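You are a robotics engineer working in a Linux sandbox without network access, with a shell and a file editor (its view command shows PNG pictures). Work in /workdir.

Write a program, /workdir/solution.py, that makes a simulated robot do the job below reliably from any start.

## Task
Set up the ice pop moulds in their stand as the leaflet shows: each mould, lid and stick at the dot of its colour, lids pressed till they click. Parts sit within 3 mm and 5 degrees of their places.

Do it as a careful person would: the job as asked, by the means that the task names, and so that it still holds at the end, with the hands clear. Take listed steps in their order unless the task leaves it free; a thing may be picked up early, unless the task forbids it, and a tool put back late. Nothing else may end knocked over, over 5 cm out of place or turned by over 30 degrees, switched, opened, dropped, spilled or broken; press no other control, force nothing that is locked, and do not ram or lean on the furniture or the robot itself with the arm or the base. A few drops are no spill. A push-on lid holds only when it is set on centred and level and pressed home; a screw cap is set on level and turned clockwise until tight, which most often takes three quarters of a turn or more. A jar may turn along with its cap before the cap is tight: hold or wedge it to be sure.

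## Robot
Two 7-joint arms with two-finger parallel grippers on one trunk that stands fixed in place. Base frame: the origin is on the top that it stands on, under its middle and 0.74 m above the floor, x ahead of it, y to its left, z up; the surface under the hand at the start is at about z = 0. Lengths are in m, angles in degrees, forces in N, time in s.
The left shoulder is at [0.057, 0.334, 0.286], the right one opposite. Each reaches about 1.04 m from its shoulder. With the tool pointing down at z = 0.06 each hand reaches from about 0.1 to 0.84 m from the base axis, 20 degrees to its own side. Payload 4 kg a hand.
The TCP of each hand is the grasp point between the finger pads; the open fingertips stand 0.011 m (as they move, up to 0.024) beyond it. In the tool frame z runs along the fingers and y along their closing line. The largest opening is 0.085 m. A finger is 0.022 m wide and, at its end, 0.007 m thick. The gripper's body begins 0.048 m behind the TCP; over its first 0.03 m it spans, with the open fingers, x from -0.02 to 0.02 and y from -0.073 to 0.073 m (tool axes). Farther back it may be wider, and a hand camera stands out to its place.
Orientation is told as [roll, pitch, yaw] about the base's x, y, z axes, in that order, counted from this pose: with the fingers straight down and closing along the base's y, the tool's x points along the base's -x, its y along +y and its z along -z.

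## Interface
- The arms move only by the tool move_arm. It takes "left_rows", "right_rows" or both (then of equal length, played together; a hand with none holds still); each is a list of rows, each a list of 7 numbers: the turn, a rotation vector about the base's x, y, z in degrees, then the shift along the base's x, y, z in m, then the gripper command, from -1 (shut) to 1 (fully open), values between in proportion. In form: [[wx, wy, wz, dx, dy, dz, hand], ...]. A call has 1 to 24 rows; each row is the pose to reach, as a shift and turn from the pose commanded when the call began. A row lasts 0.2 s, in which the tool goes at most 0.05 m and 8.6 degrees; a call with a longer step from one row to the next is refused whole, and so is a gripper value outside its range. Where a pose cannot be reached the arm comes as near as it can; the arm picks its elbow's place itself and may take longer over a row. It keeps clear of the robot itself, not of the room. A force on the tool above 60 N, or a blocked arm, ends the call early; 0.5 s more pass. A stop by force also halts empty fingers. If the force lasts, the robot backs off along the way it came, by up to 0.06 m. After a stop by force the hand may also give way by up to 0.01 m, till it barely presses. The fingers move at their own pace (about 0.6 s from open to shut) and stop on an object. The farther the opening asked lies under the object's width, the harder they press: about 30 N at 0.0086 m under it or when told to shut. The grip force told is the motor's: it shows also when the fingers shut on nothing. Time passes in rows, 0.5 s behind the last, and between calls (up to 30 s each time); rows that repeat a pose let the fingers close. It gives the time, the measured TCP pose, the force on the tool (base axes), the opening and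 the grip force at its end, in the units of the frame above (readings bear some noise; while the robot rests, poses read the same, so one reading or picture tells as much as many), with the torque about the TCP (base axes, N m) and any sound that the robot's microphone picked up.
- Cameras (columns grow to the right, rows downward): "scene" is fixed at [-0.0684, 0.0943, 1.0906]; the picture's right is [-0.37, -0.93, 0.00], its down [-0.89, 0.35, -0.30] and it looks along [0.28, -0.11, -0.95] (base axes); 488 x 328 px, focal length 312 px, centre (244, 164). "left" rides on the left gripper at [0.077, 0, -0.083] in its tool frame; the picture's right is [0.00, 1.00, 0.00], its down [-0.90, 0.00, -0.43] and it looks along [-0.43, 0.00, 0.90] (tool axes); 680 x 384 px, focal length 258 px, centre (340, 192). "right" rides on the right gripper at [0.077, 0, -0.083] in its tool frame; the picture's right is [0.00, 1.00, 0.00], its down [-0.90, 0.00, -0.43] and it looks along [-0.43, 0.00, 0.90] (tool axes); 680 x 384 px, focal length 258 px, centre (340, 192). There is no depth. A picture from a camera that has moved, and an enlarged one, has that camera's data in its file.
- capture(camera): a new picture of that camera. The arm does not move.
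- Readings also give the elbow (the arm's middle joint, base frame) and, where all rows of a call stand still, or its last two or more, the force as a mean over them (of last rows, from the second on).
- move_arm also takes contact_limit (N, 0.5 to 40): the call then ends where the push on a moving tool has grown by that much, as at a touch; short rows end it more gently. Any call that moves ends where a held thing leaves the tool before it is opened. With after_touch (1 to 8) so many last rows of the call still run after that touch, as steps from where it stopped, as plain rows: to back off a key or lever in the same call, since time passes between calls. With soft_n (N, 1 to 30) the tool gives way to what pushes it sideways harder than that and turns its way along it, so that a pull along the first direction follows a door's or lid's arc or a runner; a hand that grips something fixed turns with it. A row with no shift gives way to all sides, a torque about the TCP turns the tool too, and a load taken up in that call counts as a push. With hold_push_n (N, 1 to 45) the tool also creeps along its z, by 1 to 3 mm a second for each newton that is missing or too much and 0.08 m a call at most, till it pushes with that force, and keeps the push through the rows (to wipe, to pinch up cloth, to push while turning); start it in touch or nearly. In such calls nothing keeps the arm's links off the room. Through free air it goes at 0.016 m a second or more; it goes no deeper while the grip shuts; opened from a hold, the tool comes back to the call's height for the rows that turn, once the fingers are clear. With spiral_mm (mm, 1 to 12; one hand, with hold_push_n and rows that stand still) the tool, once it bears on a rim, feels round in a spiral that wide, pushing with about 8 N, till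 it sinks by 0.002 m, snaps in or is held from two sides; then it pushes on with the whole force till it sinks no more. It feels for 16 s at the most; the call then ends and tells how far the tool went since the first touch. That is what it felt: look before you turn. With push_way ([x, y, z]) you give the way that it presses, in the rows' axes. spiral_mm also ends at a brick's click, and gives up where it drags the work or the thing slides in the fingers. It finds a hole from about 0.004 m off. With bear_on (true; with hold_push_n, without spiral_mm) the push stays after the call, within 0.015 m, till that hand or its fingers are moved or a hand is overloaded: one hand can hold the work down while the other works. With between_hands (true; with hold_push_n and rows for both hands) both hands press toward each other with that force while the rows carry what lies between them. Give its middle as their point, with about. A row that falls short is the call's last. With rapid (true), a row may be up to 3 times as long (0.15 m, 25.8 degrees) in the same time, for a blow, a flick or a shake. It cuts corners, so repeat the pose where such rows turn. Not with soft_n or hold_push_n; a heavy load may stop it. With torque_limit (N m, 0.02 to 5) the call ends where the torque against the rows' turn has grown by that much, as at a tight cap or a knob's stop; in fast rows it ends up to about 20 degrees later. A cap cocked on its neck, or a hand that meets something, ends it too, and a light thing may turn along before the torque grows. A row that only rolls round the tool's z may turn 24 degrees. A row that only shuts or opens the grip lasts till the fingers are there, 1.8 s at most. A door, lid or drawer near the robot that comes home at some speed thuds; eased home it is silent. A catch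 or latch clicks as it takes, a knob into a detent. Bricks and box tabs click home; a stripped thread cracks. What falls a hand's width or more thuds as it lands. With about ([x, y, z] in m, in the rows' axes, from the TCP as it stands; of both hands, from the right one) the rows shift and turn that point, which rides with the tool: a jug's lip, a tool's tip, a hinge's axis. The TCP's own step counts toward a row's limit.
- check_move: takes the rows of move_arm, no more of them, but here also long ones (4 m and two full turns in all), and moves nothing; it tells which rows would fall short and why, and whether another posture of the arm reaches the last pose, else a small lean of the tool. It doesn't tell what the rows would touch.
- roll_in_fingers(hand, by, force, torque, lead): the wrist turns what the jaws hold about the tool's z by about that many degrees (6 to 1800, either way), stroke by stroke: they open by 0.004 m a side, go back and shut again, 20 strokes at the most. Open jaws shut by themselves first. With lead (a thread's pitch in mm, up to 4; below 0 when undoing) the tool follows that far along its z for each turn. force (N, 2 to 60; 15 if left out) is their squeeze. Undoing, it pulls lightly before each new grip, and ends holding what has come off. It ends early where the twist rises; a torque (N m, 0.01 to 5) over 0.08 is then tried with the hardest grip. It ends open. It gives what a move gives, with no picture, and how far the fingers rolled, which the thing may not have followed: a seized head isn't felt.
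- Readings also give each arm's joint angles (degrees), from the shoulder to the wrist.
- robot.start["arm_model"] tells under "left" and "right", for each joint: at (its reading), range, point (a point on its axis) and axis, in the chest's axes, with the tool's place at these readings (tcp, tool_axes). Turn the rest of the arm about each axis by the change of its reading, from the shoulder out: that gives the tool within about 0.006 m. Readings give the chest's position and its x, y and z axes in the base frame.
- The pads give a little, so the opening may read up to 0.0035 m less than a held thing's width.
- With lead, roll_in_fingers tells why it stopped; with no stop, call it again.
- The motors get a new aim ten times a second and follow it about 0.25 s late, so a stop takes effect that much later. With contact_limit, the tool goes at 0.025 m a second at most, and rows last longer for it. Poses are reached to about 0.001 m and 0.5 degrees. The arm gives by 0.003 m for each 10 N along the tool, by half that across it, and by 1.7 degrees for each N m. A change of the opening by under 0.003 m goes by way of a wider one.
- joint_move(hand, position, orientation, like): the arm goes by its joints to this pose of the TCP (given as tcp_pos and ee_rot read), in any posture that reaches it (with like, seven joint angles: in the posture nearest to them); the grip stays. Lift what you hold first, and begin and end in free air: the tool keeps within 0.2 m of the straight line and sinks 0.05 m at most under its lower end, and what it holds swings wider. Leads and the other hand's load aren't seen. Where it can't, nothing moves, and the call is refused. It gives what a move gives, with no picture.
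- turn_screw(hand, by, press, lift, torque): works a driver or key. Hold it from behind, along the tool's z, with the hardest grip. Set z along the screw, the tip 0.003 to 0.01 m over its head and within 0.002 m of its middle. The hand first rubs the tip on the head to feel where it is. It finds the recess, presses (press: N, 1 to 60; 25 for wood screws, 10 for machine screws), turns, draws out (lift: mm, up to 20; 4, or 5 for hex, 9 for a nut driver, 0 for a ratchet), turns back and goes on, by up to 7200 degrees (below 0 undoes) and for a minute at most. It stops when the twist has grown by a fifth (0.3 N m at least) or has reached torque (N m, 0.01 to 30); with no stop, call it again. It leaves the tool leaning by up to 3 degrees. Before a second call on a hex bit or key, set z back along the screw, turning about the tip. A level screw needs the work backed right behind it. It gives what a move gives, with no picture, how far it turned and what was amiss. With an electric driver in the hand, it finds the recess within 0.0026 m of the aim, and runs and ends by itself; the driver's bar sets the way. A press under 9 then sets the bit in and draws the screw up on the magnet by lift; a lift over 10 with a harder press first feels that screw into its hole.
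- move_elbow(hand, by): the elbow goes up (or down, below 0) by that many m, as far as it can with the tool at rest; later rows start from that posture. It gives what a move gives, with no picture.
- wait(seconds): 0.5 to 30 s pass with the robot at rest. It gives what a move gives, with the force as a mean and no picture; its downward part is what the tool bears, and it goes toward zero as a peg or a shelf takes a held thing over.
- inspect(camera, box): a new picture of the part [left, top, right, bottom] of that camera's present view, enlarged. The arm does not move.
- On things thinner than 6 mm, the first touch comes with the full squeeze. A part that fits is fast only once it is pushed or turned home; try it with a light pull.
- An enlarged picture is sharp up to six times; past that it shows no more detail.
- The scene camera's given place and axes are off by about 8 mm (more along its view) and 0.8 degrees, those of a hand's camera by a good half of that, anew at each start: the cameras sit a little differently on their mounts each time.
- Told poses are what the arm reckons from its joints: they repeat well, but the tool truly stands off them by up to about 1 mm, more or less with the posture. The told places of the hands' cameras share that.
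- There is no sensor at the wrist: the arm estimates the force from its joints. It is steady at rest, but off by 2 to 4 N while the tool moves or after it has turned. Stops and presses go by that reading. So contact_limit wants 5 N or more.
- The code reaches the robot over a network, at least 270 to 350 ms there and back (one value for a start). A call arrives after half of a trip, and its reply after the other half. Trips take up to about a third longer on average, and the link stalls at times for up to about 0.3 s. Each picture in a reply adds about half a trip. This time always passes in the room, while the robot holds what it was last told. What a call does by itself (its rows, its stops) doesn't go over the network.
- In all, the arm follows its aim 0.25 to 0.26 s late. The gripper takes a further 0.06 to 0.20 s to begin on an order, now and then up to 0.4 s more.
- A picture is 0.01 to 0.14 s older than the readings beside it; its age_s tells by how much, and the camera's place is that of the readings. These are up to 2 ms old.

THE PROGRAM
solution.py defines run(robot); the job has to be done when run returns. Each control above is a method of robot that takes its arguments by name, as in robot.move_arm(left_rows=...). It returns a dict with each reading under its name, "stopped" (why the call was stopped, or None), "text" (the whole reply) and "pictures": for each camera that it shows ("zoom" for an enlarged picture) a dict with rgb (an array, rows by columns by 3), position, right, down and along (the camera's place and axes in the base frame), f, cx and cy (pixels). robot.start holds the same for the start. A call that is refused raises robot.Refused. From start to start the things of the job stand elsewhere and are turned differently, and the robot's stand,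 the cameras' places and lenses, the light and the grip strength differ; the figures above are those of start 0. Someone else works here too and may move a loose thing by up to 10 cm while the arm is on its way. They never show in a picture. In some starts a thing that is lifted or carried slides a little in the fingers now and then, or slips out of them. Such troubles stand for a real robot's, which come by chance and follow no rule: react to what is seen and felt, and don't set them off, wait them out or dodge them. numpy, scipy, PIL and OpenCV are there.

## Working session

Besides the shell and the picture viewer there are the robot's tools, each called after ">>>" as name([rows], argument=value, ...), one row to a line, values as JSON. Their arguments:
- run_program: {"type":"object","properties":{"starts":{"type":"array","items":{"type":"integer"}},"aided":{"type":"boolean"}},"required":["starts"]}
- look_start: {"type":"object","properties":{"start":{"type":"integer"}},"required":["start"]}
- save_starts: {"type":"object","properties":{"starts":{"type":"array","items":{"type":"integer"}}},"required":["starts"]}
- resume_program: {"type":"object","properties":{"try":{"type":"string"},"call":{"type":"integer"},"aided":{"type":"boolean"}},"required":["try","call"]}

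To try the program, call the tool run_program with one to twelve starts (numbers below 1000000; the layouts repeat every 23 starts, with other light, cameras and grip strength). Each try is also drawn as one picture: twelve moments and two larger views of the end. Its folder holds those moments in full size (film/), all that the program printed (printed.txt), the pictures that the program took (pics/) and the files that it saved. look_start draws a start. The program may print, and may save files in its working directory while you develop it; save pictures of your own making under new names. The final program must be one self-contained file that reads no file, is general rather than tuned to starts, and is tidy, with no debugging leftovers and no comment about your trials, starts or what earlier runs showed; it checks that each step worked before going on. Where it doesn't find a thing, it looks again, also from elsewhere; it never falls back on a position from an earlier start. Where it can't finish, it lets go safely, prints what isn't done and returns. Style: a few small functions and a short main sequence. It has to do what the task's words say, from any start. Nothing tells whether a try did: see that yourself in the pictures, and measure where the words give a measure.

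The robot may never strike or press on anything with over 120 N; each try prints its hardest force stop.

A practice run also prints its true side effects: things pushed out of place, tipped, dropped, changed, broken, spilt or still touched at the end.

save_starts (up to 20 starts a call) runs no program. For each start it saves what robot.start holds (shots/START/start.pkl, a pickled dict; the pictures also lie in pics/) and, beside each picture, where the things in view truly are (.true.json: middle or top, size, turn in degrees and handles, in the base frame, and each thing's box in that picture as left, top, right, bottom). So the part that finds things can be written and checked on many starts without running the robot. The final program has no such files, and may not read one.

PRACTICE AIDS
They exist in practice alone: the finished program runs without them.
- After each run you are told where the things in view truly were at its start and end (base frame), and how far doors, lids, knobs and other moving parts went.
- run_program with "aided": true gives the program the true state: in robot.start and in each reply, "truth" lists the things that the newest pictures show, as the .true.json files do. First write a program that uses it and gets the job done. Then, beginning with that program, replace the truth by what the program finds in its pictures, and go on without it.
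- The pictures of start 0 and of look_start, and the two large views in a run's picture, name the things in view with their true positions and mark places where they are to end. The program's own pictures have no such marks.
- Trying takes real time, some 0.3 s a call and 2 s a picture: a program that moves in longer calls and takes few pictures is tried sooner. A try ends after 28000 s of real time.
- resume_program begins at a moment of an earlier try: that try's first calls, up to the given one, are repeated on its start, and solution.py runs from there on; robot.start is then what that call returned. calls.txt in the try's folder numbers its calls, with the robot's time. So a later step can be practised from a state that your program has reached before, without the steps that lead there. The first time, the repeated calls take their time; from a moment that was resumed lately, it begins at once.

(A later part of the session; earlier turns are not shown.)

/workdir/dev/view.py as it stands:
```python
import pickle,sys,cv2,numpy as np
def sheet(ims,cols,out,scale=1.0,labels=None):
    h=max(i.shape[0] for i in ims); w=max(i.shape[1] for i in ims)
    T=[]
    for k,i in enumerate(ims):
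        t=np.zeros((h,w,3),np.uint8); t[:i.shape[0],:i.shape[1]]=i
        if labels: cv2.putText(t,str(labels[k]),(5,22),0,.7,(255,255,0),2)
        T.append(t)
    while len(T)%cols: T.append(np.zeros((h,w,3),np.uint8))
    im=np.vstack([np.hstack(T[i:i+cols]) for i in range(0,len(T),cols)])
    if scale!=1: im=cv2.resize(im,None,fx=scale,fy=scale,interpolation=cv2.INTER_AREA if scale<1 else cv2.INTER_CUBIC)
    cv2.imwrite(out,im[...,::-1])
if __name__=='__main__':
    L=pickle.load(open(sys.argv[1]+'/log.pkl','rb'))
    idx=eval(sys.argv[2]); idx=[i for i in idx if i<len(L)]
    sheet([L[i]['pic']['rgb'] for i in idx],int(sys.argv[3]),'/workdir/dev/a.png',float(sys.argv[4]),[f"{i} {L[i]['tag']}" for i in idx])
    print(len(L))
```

```bash
cd /workdir; cat src/g_plan.py
```

```text
# ---------------------------------------------------------------- room for an arm

LINK_RADIUS = 0.056
PARKED = np.array([-15.0, -20, 0, 60, 0, 90, 0])
STEEPEST = 57

Way = collections.namedtuple("Way", "postures room merit")


def link_points(side, joints, start=0.4):
    """Points along the middle of the arm, from a share of the upper arm to the back of the hand."""
    tool, (top, elbow, wrist) = forward(side, joints)
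    corners = np.array([top + start * (elbow - top), elbow, wrist, apply(tool, np.array([0, 0, -0.2]))])
    return np.vstack([corners, along(corners[:-1], corners[1:], 0.04)[0]])


def strain(joints):
    """A cost for joints near their ends, for a wrist or an elbow that is nearly straight, and for reaching across."""
    room = np.r_[(JOINT_LIMITS - np.abs(joints)) / [30, 20, 30, 8, 30, 10, 45], (joints[[3, 5]] - [20, 10]) / 20]
    cost = 1.5 * (np.maximum(0, 1 - room) ** 2).sum() + 0.3 * (joints[6] / 90) ** 2 + np.clip(joints[0] / 20 - 3, 0, 1)
    return np.inf if room.min() < 0 else cost


class Space:
    """The room that a hand has among `bodies` and the other arm; beyond the table's `outline` there may be walls."""

    def __init__(self, hand, bodies, other_joints, outline):
        self.hand, self.side, self.outline = hand, hand.side, outline
        other = forward(-hand.side, other_joints)[0]
        self.bodies = [*bodies, (HAND_BACK, other), (fingers(60), other),
                       *((BALL, shift(*point)) for point in link_points(-hand.side, other_joints, 0.15))]
        self.middles = np.array([apply(pose, shape.middle) for shape, pose in self.bodies])
        self.radii = np.array([shape.radius for shape, _ in self.bodies])

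    def clearances(self, points, cap):
        """The distances, up to `cap`, from the points to the table and to the bodies that are near."""
        gaps = [points[:, 2].min()]
        apart = np.linalg.norm(self.middles - np.clip(self.middles, points.min(0), points.max(0)), axis=1)
        for shape, pose in itertools.compress(self.bodies, apart < self.radii + cap):
            local = (points - pose[:3, 3]) @ pose[:3, :3]
            local = local[(np.abs(local - shape.middle) < shape.half + cap).all(1)]
            gaps.append(shape.distance(local).min(initial=cap) if len(local) else cap)
        return np.minimum(gaps, cap)

    def crowding(self, points, least, ample):
        """A cost that rises as the points come nearer than `ample` to anything, without end at `least`."""
        gaps = self.clearances(points, ample)
        return np.inf if gaps.min() < least else (((ample - gaps) / (ample - least)) ** 2).sum()

    def outmost(self, joints):
        """How far the arm stands out beyond the table, not counting the elbow as it folds back."""
        tool, (_, elbow, wrist) = forward(self.side, joints)
        elbow[0] = max(elbow[0], 0.06)
        return max(overhang(self.outline, apply(tool, HAND_BACK.points)).max(),
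                   overhang(self.outline, np.array([elbow, wrist])).max() + LINK_RADIUS)

    def posture_cost(self, joints):
        if joints is None or strain(joints) == np.inf:
            return np.inf
        links = self.crowding(link_points(self.side, joints), LINK_RADIUS + 0.005, LINK_RADIUS + 0.04)
        return strain(joints) + links + (max(0, self.outmost(joints) + 0.02) / 0.05) ** 2

    def easiest(self, tools):
        """The cost and the swivel of the elbow's best place for some tool poses."""
        best = np.inf, 0
        for swivel in (0, 25, -25, 50, -50):
            cost = abs(swivel) / 30
            for tool in tools:
                if cost < best[0]:
                    cost += self.posture_cost(backward(self.side, tool, swivel)) / len(tools)
            best = min(best, (cost, swivel))
        return best

    def reach_cost(self, tool, rise, way=UP):
        """The cost of the arm's coming down to a tool pose from `rise` above it."""
        if tilt_of(tool @ DOWN) > STEEPEST:
            return np.inf
        tools = tool, raised(tool, rise, way)
        cost = sum(self.crowding(apply(pose, HAND_BACK.skin), 6 * MM, 30 * MM) for pose in tools) / 2
        return cost + self.easiest(tools)[0] if cost < np.inf else cost

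    def finger_cost(self, tool, opening, way=UP):
        points = apply(tool, fingers(round(opening / MM)).skin)
        return self.crowding(np.vstack([points, points + 0.03 * way]), 0.6 * MM, 10 * MM)

    def free_rise(self, tool, height):
        """How far the hand can go straight up from a tool pose, till all of it and its load are at `height`."""
        wanted = max(0.0, height - apply(tool, self.hand.skin())[:, 2].min())
        own = apply(tool, np.vstack([self.hand.body()[0].skin, HAND_BACK.skin]))
        least, reached = min(self.clearances(own, 0.006)) - 0.002, 0.0
        for rise in np.linspace(0, wanted, 2 + int(wanted / 0.02))[1:]:
            if self.easiest([raised(tool, rise)])[0] == np.inf or min(self.clearances(own + rise * UP, 0.006)) < least:
                break
            reached = rise
        return reached

    def least_room(self, postures, enough):
        """The closest that the arm comes to anything on its way through the postures; it stops under `enough`."""
        room, points = 0.02, self.hand.skin()
        bounds = max(0.01, self.outmost(postures[0]), self.outmost(postures[-1])) + 0.02
        steps = np.vstack([joint_steps(start, end) for start, end in zip(postures, postures[1:])])
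        for joints in steps[:-1]:
            skin = apply(forward(self.side, joints)[0], points)
            room = min(room, skin[:, 2].min() - 0.02, bounds - self.outmost(joints), *self.clearances(skin, 0.02),
                       *self.clearances(link_points(self.side, joints), LINK_RADIUS + 0.02) - LINK_RADIUS + 0.005)
            if room < enough:
                break
        return room

    def route(self, goal):
        """Postures that lead from the present one to one straight above a tool pose, clear of everything."""
        start, random = self.hand.joints, np.random.default_rng(0)

        def better(way, postures):
            detour = np.abs(np.diff(postures, axis=0)).sum() - np.abs(postures[-1] - start).sum()
            price = 0.03 * MM * detour + MM * (len(postures) - 3)
            room = self.least_room(postures, way.merit + price)
            return max(way, Way(postures, room, room - price), key=lambda each: each.merit)

        way = Way(None, -1.0, -1.0)
        for height in (CRUISE, 0.17, 0.23, 0.31):
            if way.room < 0.012:
                first, last = (raised(tool, self.free_rise(tool, height)) for tool in (self.hand.pose, goal))
                up = backward(self.side, first, self.easiest([first])[1]) if height > CRUISE else None
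                end = backward(self.side, last, self.easiest([goal, last])[1])
                if end is not None:
                    way = better(way, [start, (start + end) / 2, end] if up is None else [start, up, (up + end) / 2, end])
        for _ in range(300 if way.postures else 0):
            middle = way.postures[-2] + random.normal(size=7) * [8, 8, 0, 8, 8, 10, 15]
            if way.room < 0.01 and strain(middle) < 3 and tilt_of(forward(self.side, middle)[0] @ DOWN) < 65:
                way = better(way, [*way.postures[:-2], middle, way.postures[-1]])
        if way.room < 0.003:
            raise Trouble(f"there is no clear way for the {self.hand.name} hand")
        return way.postures[1:]


# ---------------------------------------------------------------- choosing grasps

CRUISE, HOVER, RELEASE = 0.125, 0.05, 0.006
LEANS = (0, 12, -12, 24, -24, 35, -35, 45, -45)
PAD_POINTS = np.array([[x, 0, -z] for x in np.linspace(-0.011, 0.011, 23) for z in np.linspace(0, 0.02, 21)])
HALF_TURN = turn("z", 180)

Grasp = collections.namedtuple("Grasp", "tool width cost")
Plan = collections.namedtuple("Plan", "space grasp opening way goal cost")


class Kind:
    """How a kind of part is gripped and fitted (mm, degrees).

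    Standing, it is gripped from `floor` up; `widths` maps the turn of the closing line to the width across it,
    the preferred one first. Fallen, it is gripped at the height `waist`, where it has the `girths`; let go over
    the table at one of the `tilts`, it comes to rest at the tilt that this one maps to. It goes `depth` into its
    support when lined up within `play`. Its turn as seen from afar may be off by `doubt`.
    """

    def __init__(self, shape, floor, widths, waist, girths, tilts, depth, play, doubt):
        self.shape, self.waist, self.girths, self.tilts = shape, waist * MM, girths, tilts
        self.depth, self.play, self.doubt = depth * MM, play * MM, doubt
        self.grasps = []
        for (rank, spin), flip, lean in itertools.product(enumerate(widths), (0, 180), LEANS):
            width, tool = widths[spin] * MM, turn("z", spin + flip) @ DOWN @ turn("y", lean)
            pad = apply(tool, PAD_POINTS + tip_reach(width) * UP)
            rise = floor * MM - pad[:, 2].min()
            x, y, _ = pad[pad[:, 2] + rise < 2 * shape.half[2]].mean(0)
            self.grasps.append(Grasp(shift(-x, -y, rise) @ tool, width, 0.4 * rank + abs(lean) / 20))

    def waist_grasps(self, pose, space):
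        """Grasps for a fallen part, each lifted just enough for the fingers to clear what the part lies on."""
        for spin, flip, lean in itertools.product(self.girths, (0, 180), range(-180, 180, 10)):
            width = self.girths[spin] * MM
            tool = shift(z=self.waist) @ turn("z", spin + flip) @ DOWN @ turn("y", lean)
            tool = tool @ shift(z=7 * MM - tip_reach(width))
            slant, closing = tilt_of(pose @ tool @ DOWN), tool[:3, 1]
            up = unit(pose[2, :3] - closing * (pose[2, :3] @ closing))
            for lifted in (raised(tool, lift * MM, up) for lift in range(12 if slant < STEEPEST else 0)):
                pad = apply(lifted, PAD_POINTS + [0, width / 2 - 0.5 * MM, tip_reach(width) - MM])
                area = (self.shape.distance(pad) < 0).sum()
                if area > 15 and space.finger_cost(pose @ lifted, width + RELEASE, -(pose @ tool)[:3, 2]) < np.inf:
                    yield Grasp(lifted, width, slant / 40 + 60 / area)
                    break


def picks(spaces, part, pose):
    """The ways for either hand to take a part that is at `pose`, as plans with no goal yet, cheapest first."""
    if part.shape.lowest(pose) < 4 * MM:
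        pose = raised(pose, -part.shape.lowest(pose))
    plans, stands = [], tilt_of(pose) < 10
    for grasp in part.kind.grasps if stands else part.kind.waist_grasps(pose, spaces[0]):
        tool = pose @ grasp.tool
        way = UP if stands else -tool[:3, 2]
        cost, opening = min((spaces[0].finger_cost(tool, grasp.width + slack, way) + worry, grasp.width + slack)
                            for slack, worry in ((0.014, 0.0), (RELEASE, 0.3)))
        plans += [Plan(space, grasp, opening, way, None, grasp.cost + cost + space.reach_cost(tool, HOVER + 0.02, way))
                  for space in spaces if cost < np.inf]
    return sorted((plan for plan in plans if plan.cost < np.inf), key=lambda plan: plan.cost)


def cheapest(plans, goals, rise):
    """The best way to carry on one of the plans, so that the part comes down to one of the goals from `rise`."""
    best = Plan(*[None] * 5, np.inf)
    for plan, goal in itertools.product(plans, goals):
        cost, tool = plan.cost, goal @ plan.grasp.tool
        if cost < best.cost:
            cost += plan.space.reach_cost(tool, rise)
        if cost < best.cost:
            cost += plan.space.finger_cost(tool, plan.grasp.width + RELEASE)
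        if cost < best.cost:
            best = plan._replace(goal=goal, cost=cost)
    return best


def free_places(part, space):
    """Poses in which a part can be let go over a free patch of the table, each with the pose it comes to rest in."""
    random, lying = np.random.default_rng(0), part.pose - np.outer(part.pose[:, 3] - [0, 0, 0, 1], [0, 0, 0, 1])
    attitudes = [(turn(axis, sign * tilt), turn(axis, sign * rest))
                 for axis in "xy" for sign in (1, -1) for tilt, rest in part.kind.tilts.items()] + [(lying, lying)]
    for _ in range(150):
        place = shift(random.uniform(0.15, 0.75), random.uniform(-0.5, 0.5)) @ turn("z", random.uniform(0, 360))
        for attitude in attitudes:
            poses = [place @ a @ shift(*-part.shape.middle) for a in attitude]
            poses = [raised(pose, MM - part.shape.lowest(pose)) for pose in poses]
            points = apply(poses[0], part.shape.skin)
            if overhang(space.outline, points).max() < -0.1 and min(space.clearances(points, 0.035)[1:], default=1) > 0.03:
                yield poses


def blindness(part, grasp):
    """A cost for a grasp in which the camera looks along the part, so that it hides where it is to go."""
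    sight = unit((grasp.tool @ MOUNT)[:3, 3] - 2 * part.shape.middle)
    return 8 * max(0.0, 1 - np.arccos(sight[2]) / (22 * DEG))


def choose(spaces, part, seat, failed):
    """The plan for a part: straight to its seat or, where that is hard, first to a better place on the table.

    Also tells which of the two it is. Plans like the `failed` ones count as dearer.
    """
    def distrust(plan):
        alike = [gap(plan.grasp.tool, old.grasp.tool)[1] < 30 for old in failed if old.space.hand is plan.space.hand]
        return 0.5 * len(alike) + sum(alike)

    def to_seat(plans, extra):
        plans = [plan._replace(cost=plan.cost + extra(plan) + blindness(part, plan.grasp)) for plan in plans]
        return cheapest(plans, [seat, seat @ HALF_TURN], part.kind.depth + 0.035)

    def prospect(pose):
        plans = picks(spaces, part, pose)
        turned = [12 + plan.cost + max(0, tilt_of(plan.grasp.tool @ DOWN) - 35) / 8 for plan in plans]
        return min([to_seat(plans, lambda plan: 0).cost, *turned])

    plans = [plan._replace(cost=plan.cost + distrust(plan) + 0.3 * (plan.space.hand.pose[2, 3] > 0.5))
             for plan in picks(spaces, part, part.pose)]
    best = direct = to_seat(plans, distrust)
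    if direct.cost > 7:
        moves = [(cheapest(plans, [release], HOVER), rest) for release, rest in free_places(part, spaces[0])]
        for move, rest in sorted(moves, key=lambda entry: entry[0].cost + tilt_of(entry[1]) / 15)[:16]:
            if move.cost + 4 < best.cost:
                best = min(best, move._replace(cost=move.cost + 2 + prospect(rest)), key=lambda plan: plan.cost)
    if best.cost == np.inf:
        raise Trouble("no hand can get at it")
    return best, best is direct
```

```bash
cd /workdir; cat src/h_scene.py src/i_work.py
```

```text
# ---------------------------------------------------------------- what stands where

KINDS = {"plate": Kind(PLATE, 1.7, {0: 58}, 4.5, {0: 58}, {0: 0}, depth=12, play=0.8, doubt=2),
         "mould": Kind(MOULD, 74, {0: 50, 90: 29}, 78, {0: 50, 90: 29}, {0: 0}, depth=72, play=0.8, doubt=8),
         "lid": Kind(LID, 11.2, {90: 14, 0: 24}, 8, {0: 50, 90: 29}, {0: 0, 38: 0, 122: 122},
                     depth=6, play=0.6, doubt=10),
         "stick": Kind(STICK, 89, {90: 6.4, 0: 14}, 95, {90: 6.4, 0: 14}, {}, depth=74, play=1.2, doubt=1)}
SEAT_HEIGHTS = {"plate": 0.074, "mould": 0.011, "lid": 0.089, "stick": 0.037}
STATIONS = [[(0.36, 0.33, 90), (0.36, 0.2, 180), (0.36, 0.05, -90), (0.38, -0.1, 90)],
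            [(0.28, 0.12, 130), (0.55, 0.05, -110), (0.58, 0.3, 180), (0.32, 0.42, -110)]]
VANTAGES = [shift(-0.03, 0.13, -0.2), shift(-0.08, 0, -0.18), shift(-0.03, -0.13, -0.2), shift(0.09, 0, -0.19)]


class Part(Thing):
    """A thing to be fitted onto its `support`; `home` is its place in the stand's frame."""

    def __init__(self, name, paint, support):
        self.kind = KINDS[name.split()[-1]]
        super().__init__(name, self.kind.shape, [paint])
        self.support, self.seated, self.origin = support, False, None
        self.home = shift(0, POST_Y * MM, SEAT_HEIGHTS[name.split()[-1]])


class Scene:
    """The two hands, the things on the table and where each was last seen."""

    def __init__(self, robot):
        self.hands = [Hand(robot, name) for name in SIDE]
        self.leaflet = Thing("leaflet", LEAFLET, [LIGHT, GREY])
        self.stand = Thing("stand", STAND, [DARK, GREY])
        self.block = Thing("block", BLOCK, [WOOD])
        self.plate = Part("plate", LIGHT, self.stand)
        self.parts, supports = [self.plate], [self.plate] * 6
        for kind in ("mould", "lid", "stick"):
            supports = [Part(f"{colour} {kind}", paint, supports[paint]) for paint, colour in enumerate(COLOURS)]
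            self.parts += supports
        self.things = [self.leaflet, self.plate, self.stand, self.block] + self.parts[1:]
        self.outline = np.array([[1.0, 0.0, -2.0]])

    def bodies(self, *without):
        return COLUMNS + [(t.shape, t.pose) for t in self.things if t.pose is not None and t not in without]

    def seated(self):
        return [part for part in self.parts if part.seated]

    def missing(self):
        return [thing for thing in self.things if thing.pose is None]

    def rack(self):
        """The stand with all that is seated in it, as one thing."""
        shape = joined([(STAND, np.eye(4))] + [(part.shape, part.home) for part in self.seated()])
        return Thing("rack", shape, self.stand.paints + [part.paints[0] for part in self.seated()])

    def set_stand(self, pose):
        self.stand.pose = pose
        for part in self.seated():
            part.pose = pose @ part.home

    def other(self, hand):
        return self.hands[hand is self.hands[0]]

    def spaces(self, *without):
        """The room that each hand has while the other one is parked."""
        return [Space(hand, self.bodies(*without), PARKED, self.outline) for hand in self.hands]

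    def travel(self, hand, goal):
        """Brings a hand to a tool pose: straight up over the loose things, across by the joints, straight down."""
        distance, angle = gap(hand.pose, goal)
        if distance > 0.03 or angle > 8:
            space = Space(hand, self.bodies(), self.other(hand).joints, self.outline)
            rise = space.free_rise(hand.pose, CRUISE)
            if rise > 5 * MM:
                hand.rise(rise)
            for joints in space.route(goal):
                hand.swing(joints)
        distance, angle = gap(hand.pose, goal)
        if distance > 3 * MM or angle > 1:
            hand.go([goal])

    def park(self, hand):
        pose = forward(hand.side, PARKED)[0]
        if gap(hand.pose, pose)[0] > 0.03:
            self.travel(hand, pose)

    def visit(self, hand, tools, points=None):
        """Views from those of the tool poses that the hand can get to."""
        self.park(self.other(hand))
        views = []
        for tool in tools:
            with contextlib.suppress(Trouble):
                self.travel(hand, tool)
                views.append(hand.look(points))
        return views

    def tour(self, hand, stations):
        """Wide views from high above the table."""
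        tools = [upright_tool(x, y * hand.side, 0.38, yaw * hand.side) for x, y, yaw in stations]
        return self.visit(hand, [tool for tool in tools if overhang(self.outline, tool[:3, 3]) < -0.07])

    def locate(self, thing, views):
        """The pose of a thing that stands upright on the table, or of a stick in its block; None if not found."""
        screens = self.bodies(thing)
        if thing.shape is STICK:
            beds = [] if self.block.pose is None else [self.block.pose @ bed for bed in STICK_BEDS]
            return best_match(thing, beds, views, screens, 0.5)
        if thing is not self.stand:
            return best_match(thing, likely_poses(thing, views, screens, self.outline), views, screens)
        rack, screens = self.rack(), self.bodies(thing, *self.seated())
        guesses = [guess @ twist for guess in likely_poses(rack, views, screens, self.outline)
                   for twist in (np.eye(4), HALF_TURN)]
        return best_match(rack, [g for g in guesses if thing.pose is None or gap(g, thing.pose)[1] < 90], views, screens)

    def namesakes(self, part):
        """The bodies that show a part's paint without being that part."""
        things = [t for t in self.things if t is not part and t.pose is not None]
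        bodies = [(t.shape, t.pose) for t in things if t is self.leaflet or t.paints == part.paints]
        if part is not self.plate:
            bodies.append((DOT, self.stand.pose @ shift(*part.home[:2, 3])))
        return bodies + COLUMNS

    def examine(self, part, guess):
        """Looks closely at where a part may be, from several sides; returns its pose, however it lies, or None."""
        centre, reach = apply(guess, part.shape.middle), part.shape.radius + 0.02
        options = []
        for space, yaw in itertools.product(self.spaces(), range(0, 360, 45)):
            tools = [upright_tool(*centre, yaw) @ vantage for vantage in VANTAGES]
            costs = np.minimum([space.reach_cost(tool, 0.01) for tool in tools], 6)
            options.append((costs.sum(), space.hand, list(itertools.compress(tools, costs < 6))))
        _, hand, tools = min(options, key=lambda option: option[0] + (option[1].pose[2, 3] > 0.5))
        hand.set_opening(FULL_OPENING)
        views = self.visit(hand, tools, centre + reach * np.vstack([np.eye(3), -np.eye(3)]))
        return any_pose(part, guess, views, self.bodies(part), self.namesakes(part)) if len(views) > 1 else None

    def review(self, views):
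        """Checks the loose things against new views: finds moved furniture anew and forgets moved parts."""
        for thing in self.things:
            whole, screens = thing, self.bodies(thing)
            if thing is self.stand:
                whole, screens = self.rack(), self.bodies(thing, *self.seated())
            if thing.pose is not None and thing not in self.seated():
                if whole.paint_seen(thing.pose, views, screens)[1] > 150 and not best_match(whole, [thing.pose], views, screens, 1.0) is not None:
                    pose = None if thing in self.parts else self.locate(thing, views)
                    thing.pose = pose if pose is not None or thing in self.parts else thing.pose
        self.set_stand(self.stand.pose)

    def find(self, part, views):
        """The pose of a part that may have been moved or dropped; None if it isn't found."""
        upright = self.locate(part, views)
        if part.shape is STICK and upright is not None:
            return upright
        places = stray_paint(part, views, self.namesakes(part), self.outline)
        for guess in [upright] * (upright is not None) + [shift(*place - part.shape.middle) for place in places]:
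            pose = self.examine(part, guess)
            if pose is not None:
                return pose
        return None

    def search(self):
        """Looks the table over, from more and more places till all parts are found."""
        views, first = [], min(self.hands, key=lambda hand: hand.pose[2, 3])
        for stations, hand in itertools.product(STATIONS, (first, self.other(first))):
            views += self.tour(hand, stations)
            self.review(views)
            for part in self.parts:
                if part.pose is None:
                    part.pose = self.find(part, views)
            if not any(part.pose is None for part in self.parts):
                return

    def first_survey(self):
        """Tours the table with both hands, learns how their cameras sit and finds the things."""
        for hand in self.hands:
            hand.rise(0.4 - hand.pose[2, 3])
            hand.set_opening(0.05)
        for hand in sorted(self.hands, key=lambda h: -h.side * h.pose[1, 3]):
            hand.swing(PARKED)
        tours, close_ups = [], []
        for hand in self.hands:
            views = self.tour(hand, STATIONS[0])
            close_up = hand.look(apply(hand.pose, pads(hand.opening + 0.02).points))
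            close_up.screens = []
            hand.correction, share = fit_pads(close_up, hand.opening)
            hand.balance = colour_balance(views)
            for view in views:
                view.camera = view.told @ hand.correction
                view.classify(hand.balance)
            tours.append(views)
            close_ups.append((pads(hand.opening), close_up.tool, close_up))
        views = tours[0] + tours[1]
        self.outline = table_outline(views)
        for thing in (self.leaflet, self.plate, self.stand):
            thing.pose = self.locate(thing, views)
        gauges = [(t.shape, t.pose) for t in (self.plate, self.stand) if t.pose is not None]
        for hand, own, close_up in zip(self.hands, tours, close_ups):
            hand.correction = calibrate(hand.correction, [close_up], gauges, own)
            for view in own:
                view.camera = view.told @ hand.correction
        for thing in self.missing():
            thing.pose = self.locate(thing, views)
        slots = read_dots(self.stand.pose, views, self.bodies(self.stand))
        for part in self.parts[1:]:
            part.home[0, 3] = SLOT_X[slots[part.paints[0]]] * MM


# ---------------------------------------------------------------- taking and fitting a part

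TOUCH, PRESS = 8.0, 35.0
TRIES = 10


def sight(scene, hand, part, reach):
    """Measures a part that lies under the hand."""
    view, screens = hand.look(apply(part.pose, part.shape.points)), scene.bodies(part)
    pose, share = best_fit(settle(part.shape, raised(part.pose, rise * MM), [view], reach, part.kind.doubt, screens, slack)
                           for rise, slack in ((0, 1), (0, 5), (2, 5), (-2, 5)))
    if share < 0.6 or part.paint_seen(pose, [view], screens)[0] < 0.3:
        part.pose = None
        raise Trouble("it is not where it was")
    part.pose = pose


def squared(held):
    """A part's pose in the tool frame, moved to lie flat against the pads and midway between them."""
    axis = held[:3, np.abs(held[1, :3]).argmax()]
    held = held.copy()
    held[:3, :3] = Rotation.from_rotvec(np.cross(axis * np.sign(axis[1]), [0, 1, 0])).as_matrix() @ held[:3, :3]
    held[1, 3] = 0.0
    return held


def check_hold(hand, plan):
    if abs(hand.opening - plan.grasp.width) > 4 * MM:
        raise Trouble("it is not between the fingers")


def fetch(scene, part, plan):
    """Takes a part up, by pictures from above it and from around it."""
    hand, tool = plan.space.hand, plan.grasp.tool
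    scene.park(scene.other(hand))
    hand.set_opening(plan.opening)
    scene.travel(hand, raised(part.pose @ tool, HOVER, plan.way))
    sight(scene, hand, part, 8)
    hand.follow([raised(part.pose @ tool, 0.03, plan.way), part.pose @ tool], contact_limit=TOUCH)
    sight(scene, hand, part, 3)
    if gap(hand.pose, part.pose @ tool)[0] > 1.2 * MM:
        hand.follow([part.pose @ tool], contact_limit=TOUCH)
    if gap(hand.pose, part.pose @ tool)[0] > 3 * MM:
        raise Trouble("the fingers don't get round it")
    hand.load, hand.held = part, squared(inv(hand.pose) @ part.pose)
    part.origin, part.pose = part.pose, None
    hand.set_opening(0.0)
    check_hold(hand, plan)
    hand.go([raised(hand.pose, 0.045, plan.way)], speed=0.5)
    check_hold(hand, plan)


def measure_load(hand, view):
    """Finds how the part sits in the fingers, where it may have slid and turned."""
    pivot = view.tool @ shift(0, 0, tip_reach(hand.opening) - 6 * MM)
    last = inv(pivot) @ view.tool @ squared(hand.held)
    starts = [(0, None)] + [(angle, [10, 0, 10, 0, 5, 0]) for angle in (0, 8, -8, 16, -16, 25, -25, 35, -35)]
    pose, share = best_fit(fit(hand.load.shape, pivot @ turn("y", angle) @ last, [view], [3, 0.7, 3, 0.5, 4, 0.4],
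                               search, (), pivot) for angle, search in starts)
    if share < 0.65:
        raise Trouble("it doesn't show clearly in the fingers")
    hand.held = inv(view.tool) @ pose
    view.screens.append((hand.load.shape, pose))


def set_down(scene, plan, goal):
    """Lowers the held part onto the table, or back to where it was taken from, and lets go."""
    hand = plan.space.hand
    scene.travel(hand, raised(goal @ inv(hand.held), HOVER))
    check_hold(hand, plan)
    with contextlib.suppress(Trouble):
        measure_load(hand, hand.look(apply(hand.pose @ hand.held, hand.load.shape.points)))
    hand.follow([raised(goal @ inv(hand.held), height) for height in (0.04, -0.002)], contact_limit=TOUCH)
    hand.release(plan.opening)


def sight_stand(scene, hand, vantages):
    """Measures the stand from the given tool poses."""
    views = []
    for vantage in vantages:
        scene.travel(hand, vantage)
        views.append(hand.look())
        views[-1].screens.append((hand.load.shape, hand.pose @ hand.held))
    pose, share = settle(scene.rack().shape, scene.stand.pose, views, 8, 3, scene.bodies(scene.stand, *scene.seated()))
    if share < 0.45:
        raise Trouble("the stand is not where it was")
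    scene.set_stand(pose)


def line_up(scene, part, plan):
    """Brings the held part to just above its support, by pictures of both; returns the pose it is to reach."""
    hand, support = plan.space.hand, part.support
    seat = inv(support.home) @ part.home if support is not scene.stand else part.home

    def over(height, aside=0.0):
        return raised(base @ seat @ shift(0, aside), part.kind.depth + height) @ inv(hand.held)

    base = support.pose
    sight_stand(scene, hand, [over(0.035, y) for y in ((-0.075, 0.075) if part is scene.plate else (0,))])
    base, views = support.pose, []
    scene.travel(hand, over(0.035))
    for attempt in range(5):
        check_hold(hand, plan)
        mouth = apply(raised(base @ seat, part.kind.depth), ring(0, 50, 70))
        views.append(hand.look(np.vstack([apply(hand.pose @ hand.held, part.shape.points), mouth])))
        measure_load(hand, views[-1])
        if part is not scene.plate:
            searches = [None] + [[reach, reach, 0, 0, 0, 0.7 if support is scene.plate else 3] for reach in (3, 7)]
            base, share = best_fit(fit(support.shape, base, views, [2, 2, 0.7, 0.3, 0.3, 2], search,
                                       scene.bodies(support)) for search in searches)
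            if share < 0.65:
                raise Trouble("its place doesn't show clearly")
        miss = apply(over(0.005) @ hand.held, part.shape.points) - apply(hand.pose @ hand.held, part.shape.points)
        if attempt and np.abs(miss[:, :2]).max() < part.kind.play:
            break
        hand.go([over(0.012), over(0.005)], contact_limit=TOUCH)
    return base @ seat


def insert(scene, part, plan):
    """Lowers the held part into its place and presses a lid till it clicks; returns the pose it has reached."""
    hand = plan.space.hand
    seat = line_up(scene, part, plan)
    home, hand.clicked = seat @ inv(hand.held), False
    hand.follow([raised(home, -0.006)], contact_limit=TOUCH)
    check_hold(hand, plan)
    if hand.pose[2, 3] > home[2, 3] + 3 * MM:
        raise Trouble("it doesn't go in")
    if part.shape is LID:
        touch = hand.pose
        hand.follow([raised(touch, -0.016)], contact_limit=PRESS / 2 if hand.clicked else PRESS)
        hand.follow([touch])
        if not hand.clicked:
            raise Trouble("it doesn't click")
    return seat


def is_at(pose, seat):
    return pose is not None and any(gap(pose, goal)[0] < 3 * MM and gap(pose, goal)[1] < 4
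                                    for goal in (seat, seat @ HALF_TURN))


def fit_in(scene, part, plan):
    """Puts the held part in its place, with a second go if need be, lets go and checks that it stays there."""
    hand = plan.space.hand
    part.home = inv(scene.stand.pose) @ plan.goal
    try:
        seat = insert(scene, part, plan)
    except Trouble:
        check_hold(hand, plan)
        hand.rise(max(0.0, plan.goal[2, 3] + part.kind.depth + 0.035 - (hand.pose @ hand.held)[2, 3]))
        seat = insert(scene, part, plan)
    hand.set_opening(plan.grasp.width + RELEASE)
    hand.load, part.pose = None, seat
    hand.follow([raised(hand.pose, 0.045)], speed=0.6)
    view = hand.look(apply(seat, part.shape.points))
    pose, share = best_fit(fit(part.shape, seat, [view], [1, 1, 2, 1, 1, 2], search, scene.bodies(part))
                           for search in (None, [3, 3, 5, 0, 0, 0]))
    if share < 0.6 or not is_at(pose, seat):
        pose = scene.examine(part, seat)
        if pose is not None and not is_at(pose, seat):
            part.pose = pose
            raise Trouble("it doesn't sit in its place")
    part.seated = True


def let_go(scene, plan):
    """After a mishap: puts back what the hand still holds and draws the open hand away."""
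    hand = plan.space.hand
    part = hand.load
    if part:
        with contextlib.suppress(Trouble):
            check_hold(hand, plan)
            set_down(scene, plan, part.origin)
            part.pose = part.origin
            return
    if hand.load and hand.opening > 2 * MM:
        hand.follow([raised(hand.pose, -part.shape.lowest(hand.pose @ hand.held))], contact_limit=TOUCH)
    hand.release(plan.opening)


def install(scene, part):
    """Brings a part to its place; after each mishap the table is looked over and a new plan is made."""
    failed, unsure = [], False
    for _ in range(TRIES):
        plan = None
        try:
            if unsure or part.pose is None:
                scene.search()
            if part.pose is None:
                print(f"{part.name}: not found")
                return
            plan, direct = choose(scene.spaces(part), part, scene.stand.pose @ part.home, failed)
            fetch(scene, part, plan)
            if direct:
                fit_in(scene, part, plan)
                return
            set_down(scene, plan, plan.goal)
            part.pose, unsure = scene.examine(part, plan.goal), False
        except Trouble as trouble:
            print(f"{part.name}: {trouble}")
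            unsure = True
            if plan:
                let_go(scene, plan)
                failed.append(plan)


def run(robot):
    scene = Scene(robot)
    scene.first_survey()
    for part in scene.parts:
        if part.support is scene.stand or part.support.seated:
            install(scene, part)
    for hand in scene.hands:
        scene.park(hand)
    print("not done:", [part.name for part in scene.parts if not part.seated])
```

```bash
cd /workdir; cat dev/logw.py dev/build.sh dev/nv.py dev/ev.py dev/ov.py dev/sub.py dev/replay.py dev/dry.py; ls runs
```

```text
# ==== development logging
import pickle, time, traceback
LOG = []; NOTES = []; CLOCK = [0.0]
def show(T): return f"{(T[:3,3]*1000).round(1).tolist()} r{Rotation.from_matrix(T[:3,:3]).as_euler('xyz',degrees=True).round(1).tolist()}"
def dbg(*a): NOTES.append(f"[{len(LOG)} t{CLOCK[0]:.0f}] " + ' '.join(str(x) for x in a))
def strip(r):
    if not isinstance(r, dict): return r
    r = dict(r)
    if r.get('pictures'): r['pictures'] = {k: {**p, 'rgb': int(np.asarray(p['rgb']).sum())} for k, p in r['pictures'].items()}
    return r
class Spy:
    def __init__(s, robot): s.robot = robot; s.start = robot.start; s.Refused = robot.Refused
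    def __getattr__(s, name):
        def call(**kw):
            try: r = getattr(s.robot, name)(**kw)
            except s.Refused as e:
                LOG.append((name, kw, ('refused', str(e)))); dbg('REFUSED', name, e); raise
            LOG.append((name, kw, strip(r))); CLOCK[0] = r.get('t', CLOCK[0])
            if name in ('move_arm', 'joint_move', 'wait'):
                odd = [l for l in r['text'].split('\n') if not l.startswith(('t:', 'left_', 'right_', 'chest', 'left joints allow', 'right joints allow', 'stops so far', 'hardest press')) and l.strip() and l != r['stopped']]
                h = kw.get('hand') or ('left' if 'left_rows' in kw else 'right')
                if r['stopped'] or odd or 'contact_limit' in kw: dbg('   ', h, kw.get('contact_limit'), r['stopped'], odd, r[h + '_tcp_pos'], 'F', r[h + '_force'], 'w', r[h + '_opening'])
            return r
        return call
def trace(name, fmt, owner=None):
    f = getattr(owner, name) if owner else globals()[name]
    def g(*a, **k):
        r = f(*a, **k)
        try:
            m = fmt(r, *a, **k)
            if m: dbg(name, m)
        except Exception as e: dbg(name, 'fmt', repr(e))
        return r
    setattr(owner, name, g) if owner else globals().__setitem__(name, g)
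NAMES = {id(v): k for k, v in list(globals().items()) if isinstance(v, Shape)}
FITS = []; QUIET = []
def _fit(r, shape, pose, views, spread, search=None, screens=(), frame=None):
    if len(views) < 4 and len(LOG) > 25 and not QUIET:
        FITS.append((len(LOG), NAMES[id(shape)], r[0], r[1], views[-1].camera))
        return f"{NAMES[id(shape)]} v{len(views)} {r[1]:.2f} d{show(inv(pose) @ r[0])}"
class _N(dict):
    def __contains__(s, k): return True
    def __missing__(s, k): return 'other'
NAMES = _N(NAMES)
trace('fit', _fit)
trace('fit_pads', lambda r, *a: f"{show(r[0])} {r[1]:.2f}")
trace('calibrate', lambda r, *a: show(r))
trace('locate', lambda r, s, t, *a, **k: f"{t.name} {None if r is None else show(r)}", Scene)
trace('examine', lambda r, s, t, g: f"{t.name} guess {show(g)} -> {None if r is None else show(r)}", Scene)
trace('review', lambda r, s, v: f"v{len(v)} missing {[t.name for t in s.missing()]}", Scene)
trace('stray_paint', lambda r, t, *a: f"{t.name} {np.round(r,3).tolist()}")
trace('choose', lambda r, s, p, *a: f"==== {p.name} {r[0].space.hand.name} w{r[0].grasp.width*1000:.0f} o{r[0].opening*1000:.0f} lean{tilt_of(r[0].grasp.tool@DOWN):.0f} cost{r[0].cost:.1f} at {show(p.pose)} {'' if r[1] else 'RELAY '+show(r[0].goal)}")
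trace('measure_load', lambda r, h, *a: f"{show(h.held)} q{h.joints.round().tolist()}")
_any = any_pose
def any_pose(thing, guess, views, screens, namesakes):
    QUIET.append(1); r = _any(thing, guess, views, screens, namesakes); QUIET.pop()
    if r is not None:
        p, share = fit(thing.shape, r, views, [.01] * 6, None, screens); dbg('any_pose', len(views), f'{share:.2f} paint {thing.paint_seen(r, views, screens)[0]:.2f} tilt {tilt_of(r):.0f} low {thing.shape.lowest(r)*1000:.1f}')
    return r
_print = print
def print(*a): dbg('PRINT', *a); _print(*a)
_run = run
def run(robot):
    t0 = time.time(); c0 = time.process_time()
    try: _run(Spy(robot))
    except Exception: dbg(traceback.format_exc()); _print(traceback.format_exc()[-600:])
    finally:
        if 'REPLAY' not in globals():
            pickle.dump(dict(start=strip(robot.start), log=LOG, fits=FITS), open('log.pkl', 'wb')); open('notes.txt', 'w').write('\n'.join(NOTES) + '\n')
        _print(f"t {CLOCK[0]:.0f} real {time.time()-t0:.0f} cpu {time.process_time()-c0:.0f} calls {len(LOG)}")
TRUTH = {}
_call = Spy.__getattr__
def _getattr(s, name):
    call = _call(s, name)
    def c(**kw):
        r = call(**kw)
        if name in ('capture', 'inspect'):
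            for t in r.get('truth') or []: TRUTH[t['name']] = t
        LOG[-1][2].pop('truth', None)
        return r
    return c
Spy.__getattr__ = _getattr
def _tr(name):
    t = TRUTH.get({'plate': 'slotted plate'}.get(name, name))
    return None if t is None else f"{(np.array(t['centre'])*1000).round().tolist()} tilt {t.get('tilt')} yaw {t.get('yaw')}"
trace('examine', lambda r, s, t, g: f"   TRUE {_tr(t.name)} got {None if r is None else (apply(r, t.shape.middle)*1000).round().tolist()}", Scene)
#!/bin/bash
cd /workdir; cat src/[a-y]_*.py "$@" > solution.py; python3 -m py_compile solution.py && date
import sys,re,glob
f=sorted(glob.glob(f'/workdir/runs/*{sys.argv[1]}/notes.txt'))[-1]
a,b=(int(sys.argv[2]),int(sys.argv[3])) if len(sys.argv)>3 else (0,10**9)
pat=sys.argv[4] if len(sys.argv)>4 else ''
for l in open(f):
    m=re.match(r'\[(\d+) ',l)
    if m and not a<=int(m[1])<=b: continue
    l=re.sub(r'''["'](left|right) joints allow[^"]*"(, )?''','',l.rstrip())
    l=l.replace('the force on the tool changed by as much as was asked; the commanded pose now lies on the row\'s line, as far along as the tool got','LIMIT').replace('stopped in ','')
    if re.search(r' None None \[\] ',l) and '-a' not in sys.argv: continue
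    if re.search(pat,l): print(l[:330])
# events of runs: prints, odd replies, slides, poor fits
import sys,re,glob
for d in sorted(glob.glob(f'/workdir/runs/{sys.argv[1]}*'),key=lambda d:int(d.split('start')[-1])):
    try: L=open(d+'/notes.txt').read().split('\n')
    except Exception: continue
    print('##',d.split('/')[-1]); cur='';last=None;n=0
    for l in L:
        if '====' in l: cur=' '.join(l.split()[4:11])
        l=l.replace('the force on the tool changed by as much as was asked; the commanded pose now lies on the row\'s line, as far along as the tool got','LIMIT').replace('stopped in ','')
        odd='PRINT' in l or 'REFUSED' in l or (re.match(r'\[\d+ t\d+\]     ',l) and not re.search(r"(None|LIMIT) \[(\"row \d+ \(\w+ hand\): LIMIT\")?(, )?('heard: snap')?(, )?(\"row \d+ \(\w+ hand\): LIMIT\")?\]",l))
        m=re.search(r'fit (\w+) v1 ([\d.]+) d\[(.*?)\] r\[(.*?)\]',l)
        if odd:
            key=re.sub(r'[-\d.]+','',l)
            if cur!=last: print('  --',cur); last=cur; seen=set()
            if key not in seen: print(l[:int(sys.argv[2]) if len(sys.argv)>2 else 300])
            seen.add(key)
from tools import *
class Run:
    def __init__(s,name):
        s.dir=sorted(glob.glob(f'/workdir/runs/*{name}'))[-1]; s.d=pickle.load(open(s.dir+'/log.pkl','rb')); s.log=s.d['log']
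        fs=[f for f in sorted(glob.glob(s.dir+'/pics/*.png'),key=lambda f:int(f.split('/')[-1].split('_')[0])) if '/000_' not in f]
        idx=[i for i,l in enumerate(s.log) if l[0] in('capture','inspect') and isinstance(l[2],dict)]
        s.files=dict(zip(idx,fs)); s.complete=len(idx)==len(fs)
    def pic(s,i):
        p=dict(list(s.log[i][2]['pictures'].values())[0]); rgb=np.ascontiguousarray(cv2.imread(s.files[i])[...,::-1]); assert int(rgb.sum())==p['rgb'],'picture mismatch'; p['rgb']=rgb; return p
    def start(s):
        st=dict(s.d['start']); st['pictures']={k:{**p,'rgb':np.ascontiguousarray(cv2.imread(f'{s.dir}/pics/000_{k}.png')[...,::-1])} for k,p in st['pictures'].items()}; return st
    def overlay(s,n,gamma=.75):
        i=max(k for k in s.files if k<n); v=View(s.pic(i)); im=np.ascontiguousarray((255*(v.rgb/255.)**gamma).astype(np.uint8))
        for m,name,pose,share,cam in s.d['fits']:
            if m==i+1 and name!='other' and np.abs(cam-v.told).max()<.03: v.camera=cam; draw(v,[(globals()[name],pose)],im=im)
        return im
if __name__=='__main__':
    r=Run(sys.argv[1]); ns=eval(sys.argv[2]); cols=int(sys.argv[3]) if len(sys.argv)>3 else 3
    if isinstance(ns,range): ns=[i+1 for i in r.files if i+1 in ns]
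    sheet([r.overlay(n) for n in ns],cols,'/workdir/dev/a.png',float(sys.argv[4]) if len(sys.argv)>4 else 1.0,ns)
def sub(f,a,b):
    p='/workdir/src/'+f if '/' not in f else f
    s=open(p).read(); assert s.count(a)==1,(f,a,s.count(a)); open(p,'w').write(s.replace(a,b,1))
def between(f,a,b,new):
    p='/workdir/src/'+f if '/' not in f else f
    s=open(p).read(); i=s.index(a); j=s.index(b,i) if b else len(s); open(p,'w').write(s[:i]+new+s[j:])
import tools
from ov import *
G=tools.__dict__
class Done(BaseException): pass
class Replay:
    class Refused(Exception): pass
    def __init__(s,run,stop=None): s.r=run; s.start=run.start(); s.i=0; s.stop=len(run.log) if stop is None else stop
    def __getattr__(s,name):
        def call(**kw):
            if s.i>=s.stop or s.r.log[s.i][0]!=name: raise Done(f'{s.i} {name}')
            rep=s.r.log[s.i][2]; s.i+=1
            if isinstance(rep,tuple): raise s.Refused(rep[1])
            rep=dict(rep)
            if name in('capture','inspect'): rep['pictures']={k:s.r.pic(s.i-1) for k in rep['pictures']}
            return rep
        return call
def replay(name,stop=None):
    """returns the locals of the frames at the stop, innermost last, by function name"""
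    robot=Replay(Run(name),stop)
    try: G['run'](robot)
    except (Done,Exception) as e:
        print('stopped',robot.i,repr(e)); tb=e.__traceback__; fr={}
        while tb: fr[tb.tb_frame.f_code.co_name]=dict(tb.tb_frame.f_locals); tb=tb.tb_next
        return fr
# kinematic dry run: no pictures, perfect arm
import tools, sys, time
from tools import *
from plan_test import fake
T=[0];W=[0]
def sw(side,q):
    tool,(s,e,w)=forward(side,np.array(q)); a=unit(w-s); aside=unit(np.cross(UP,a)); return np.degrees(np.arctan2((e-s)@aside,(e-s)@np.cross(a,aside)))
def follow(self,path,speed=1.0,**o):
    P=spaced([self.pose,*path],speed); T[0]+=.2*len(P)*(1 if 'contact_limit' not in o else 4)+.9; self.pose=path[-1]
    q=backward(self.side,self.pose,sw(self.side,self.joints))
    if q is not None: self.joints=q
    self.opening=max((self.grip+1)*.0425,W[0] if self.load else 0); return True
Hand.follow=follow
def swing(self,q): T[0]+=.9+np.abs(q-self.joints).max()/20; self.pose=forward(self.side,q)[0]; self.joints=q
Hand.swing=swing
Hand.look=lambda *a:None
def scene(s):
    sc=fake(s)
    sc.leaflet.pose=sc.plate.pose@turn('z',0 if (sc.plate.pose[:2,1]@(sc.plate.pose[:2,3]-sc.stand.pose[:2,3]))>0 else 180)@shift(0,.11)
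    for h in sc.hands: h.swing(PARKED); h.set_opening(.05)
    return sc
def do(sc,p,out):
    for k in range(5):
        r,direct=choose(sc.spaces(p),p,sc.stand.pose@p.home,[]); h=r.space.hand; W[0]=r.grasp.width
        out.append(f"{r.cost:.0f}"+('' if direct else f'R{tilt_of(r.goal):.0f}'))
        sc.park(sc.other(h)); h.set_opening(r.opening); sc.travel(h,raised(p.pose@r.grasp.tool,HOVER,r.way)); h.go([p.pose@r.grasp.tool]); h.held=inv(r.grasp.tool); h.load=p; p.pose=None; h.set_opening(0); h.go([raised(h.pose,.045,r.way)])
        g=r.goal@r.grasp.tool; sc.travel(h,raised(g,p.kind.depth+.035 if direct else HOVER)); h.go([g]); h.load=None; h.set_opening(r.grasp.width+RELEASE); h.rise(.045)
        if direct: return
        p.pose=r.goal
        if p.shape is LID and tilt_of(r.goal)<50: p.pose=flat(*r.goal[:2,3],yaw_of(r.goal))
if __name__=='__main__':
  for s in (eval(sys.argv[1]) if len(sys.argv)>1 else range(23)):
    sc=scene(s); t=time.time(); out=[]
    n=[len(sc.tour(h,st)) for st in STATIONS for h in sc.hands]
    T[0]=0
    for p in sc.parts:
        if p.pose is not None:
          try: do(sc,p,out)
          except Trouble as e:
            out.append(f'[{p.name} {e}]')
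            for h in sc.hands: h.load=None; h.swing(PARKED)
        p.seated=True; p.pose=sc.stand.pose@p.home
    print(s,n,round(T[0]),round(time.time()-t,1),' '.join(out),flush=True)
002_start1
004_start0
005_start0
006_start0
007_start0
009_start0
009_start13
009_start15
009_start7
010_start0
010_start17
010_start3
011_start0
011_start17
012_start0
012_start17
013_start1
013_start10
013_start12
013_start15
013_start2
013_start3
013_start4
013_start5
013_start7
013_start9
014_start4
015_start4
016_start11
016_start14
016_start16
016_start2
016_start3
016_start5
016_start6
016_start8
```

```bash
cd /workdir/dev; cat tools.py plan_test.py | head -90; python3 dry.py "[16]"
```

```text
import sys,pickle,glob
sys.path.insert(0,'/workdir/dev')
from view import sheet
from scipy.optimize import least_squares
for f in sorted(glob.glob('/workdir/src/[a-y]_*.py')): exec(compile(open(f).read(),f,'exec'))
np.set_printoptions(precision=4,suppress=True,linewidth=170)
def load(r): return pickle.load(open(glob.glob(f'/workdir/runs/{r}*/log.pkl')[0],'rb'))
def draw(v,items,screens=(),im=None):
    im=np.ascontiguousarray(v.rgb.copy()) if im is None else im
    for shape,pose in items:
        e=Edges(v,shape,pose,2*MM,screens)
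        if not len(e.points): continue
        m,t=e.match(pose,.35*MM)
        for p,tt in zip(e.pixels,t): cv2.circle(im,tuple(int(x) for x in np.rint(p*16)),12,(0,255,0) if tt>.3 else (255,0,255),-1,cv2.LINE_AA,4)
    return im
def flat(x,y,yaw,z=0): return shift(x,y,z)@turn('z',yaw)
def show(T): return f"{(T[:3,3]*1000).round(2)} rot {Rotation.from_matrix(T[:3,:3]).as_euler('xyz',degrees=True).round(2)}"
from tools import *
from truth import truth
import time
class R: pass
def fake(s):
    r=R(); r.start=pickle.load(open(f'../shots/{s}/start.pkl','rb')); sc=Scene(r); T=truth(s)
    for t in sc.things:
        n={'plate':'slotted plate','stand':'mould stand'}.get(t.name,t.name)
        if n in T: t.pose=flat(*T[n]['centre'][:2],T[n]['yaw'],T[n]['foot_top_z'][0])
    for p in sc.parts[1:]: p.home[0,3]=SLOT_X[p.paints[0]]*MM
    sc.outline=np.array([[1,0,-1.],[0,1,-.8],[0,-1,-.8],[-1,0,-.2]])
    return sc
if __name__=='__main__':
  for s in range(23):
    sc=fake(s); out=[]; t=time.time()
    for p in sc.parts:
        if p.pose is not None:
            try: r=choose(sc,p); out.append(f"{r.hand.name[0]}{r.grasp.width*1000:.0f}/{tilt_of(r.grasp.tool@DOWN):.0f}:{r.cost:.1f}")
            except Trouble: out.append(f'**{p.name}**')
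        p.seated=True; p.pose=sc.stand.pose@p.home
    print(s,round(time.time()-t,1),' '.join(out))
16 [4, 4, 4, 4] 361 12.5 1 1 3 2 2 1 4 6 [red lid there is no clear way for the right hand] 2 0 0 0 0 0 0
```

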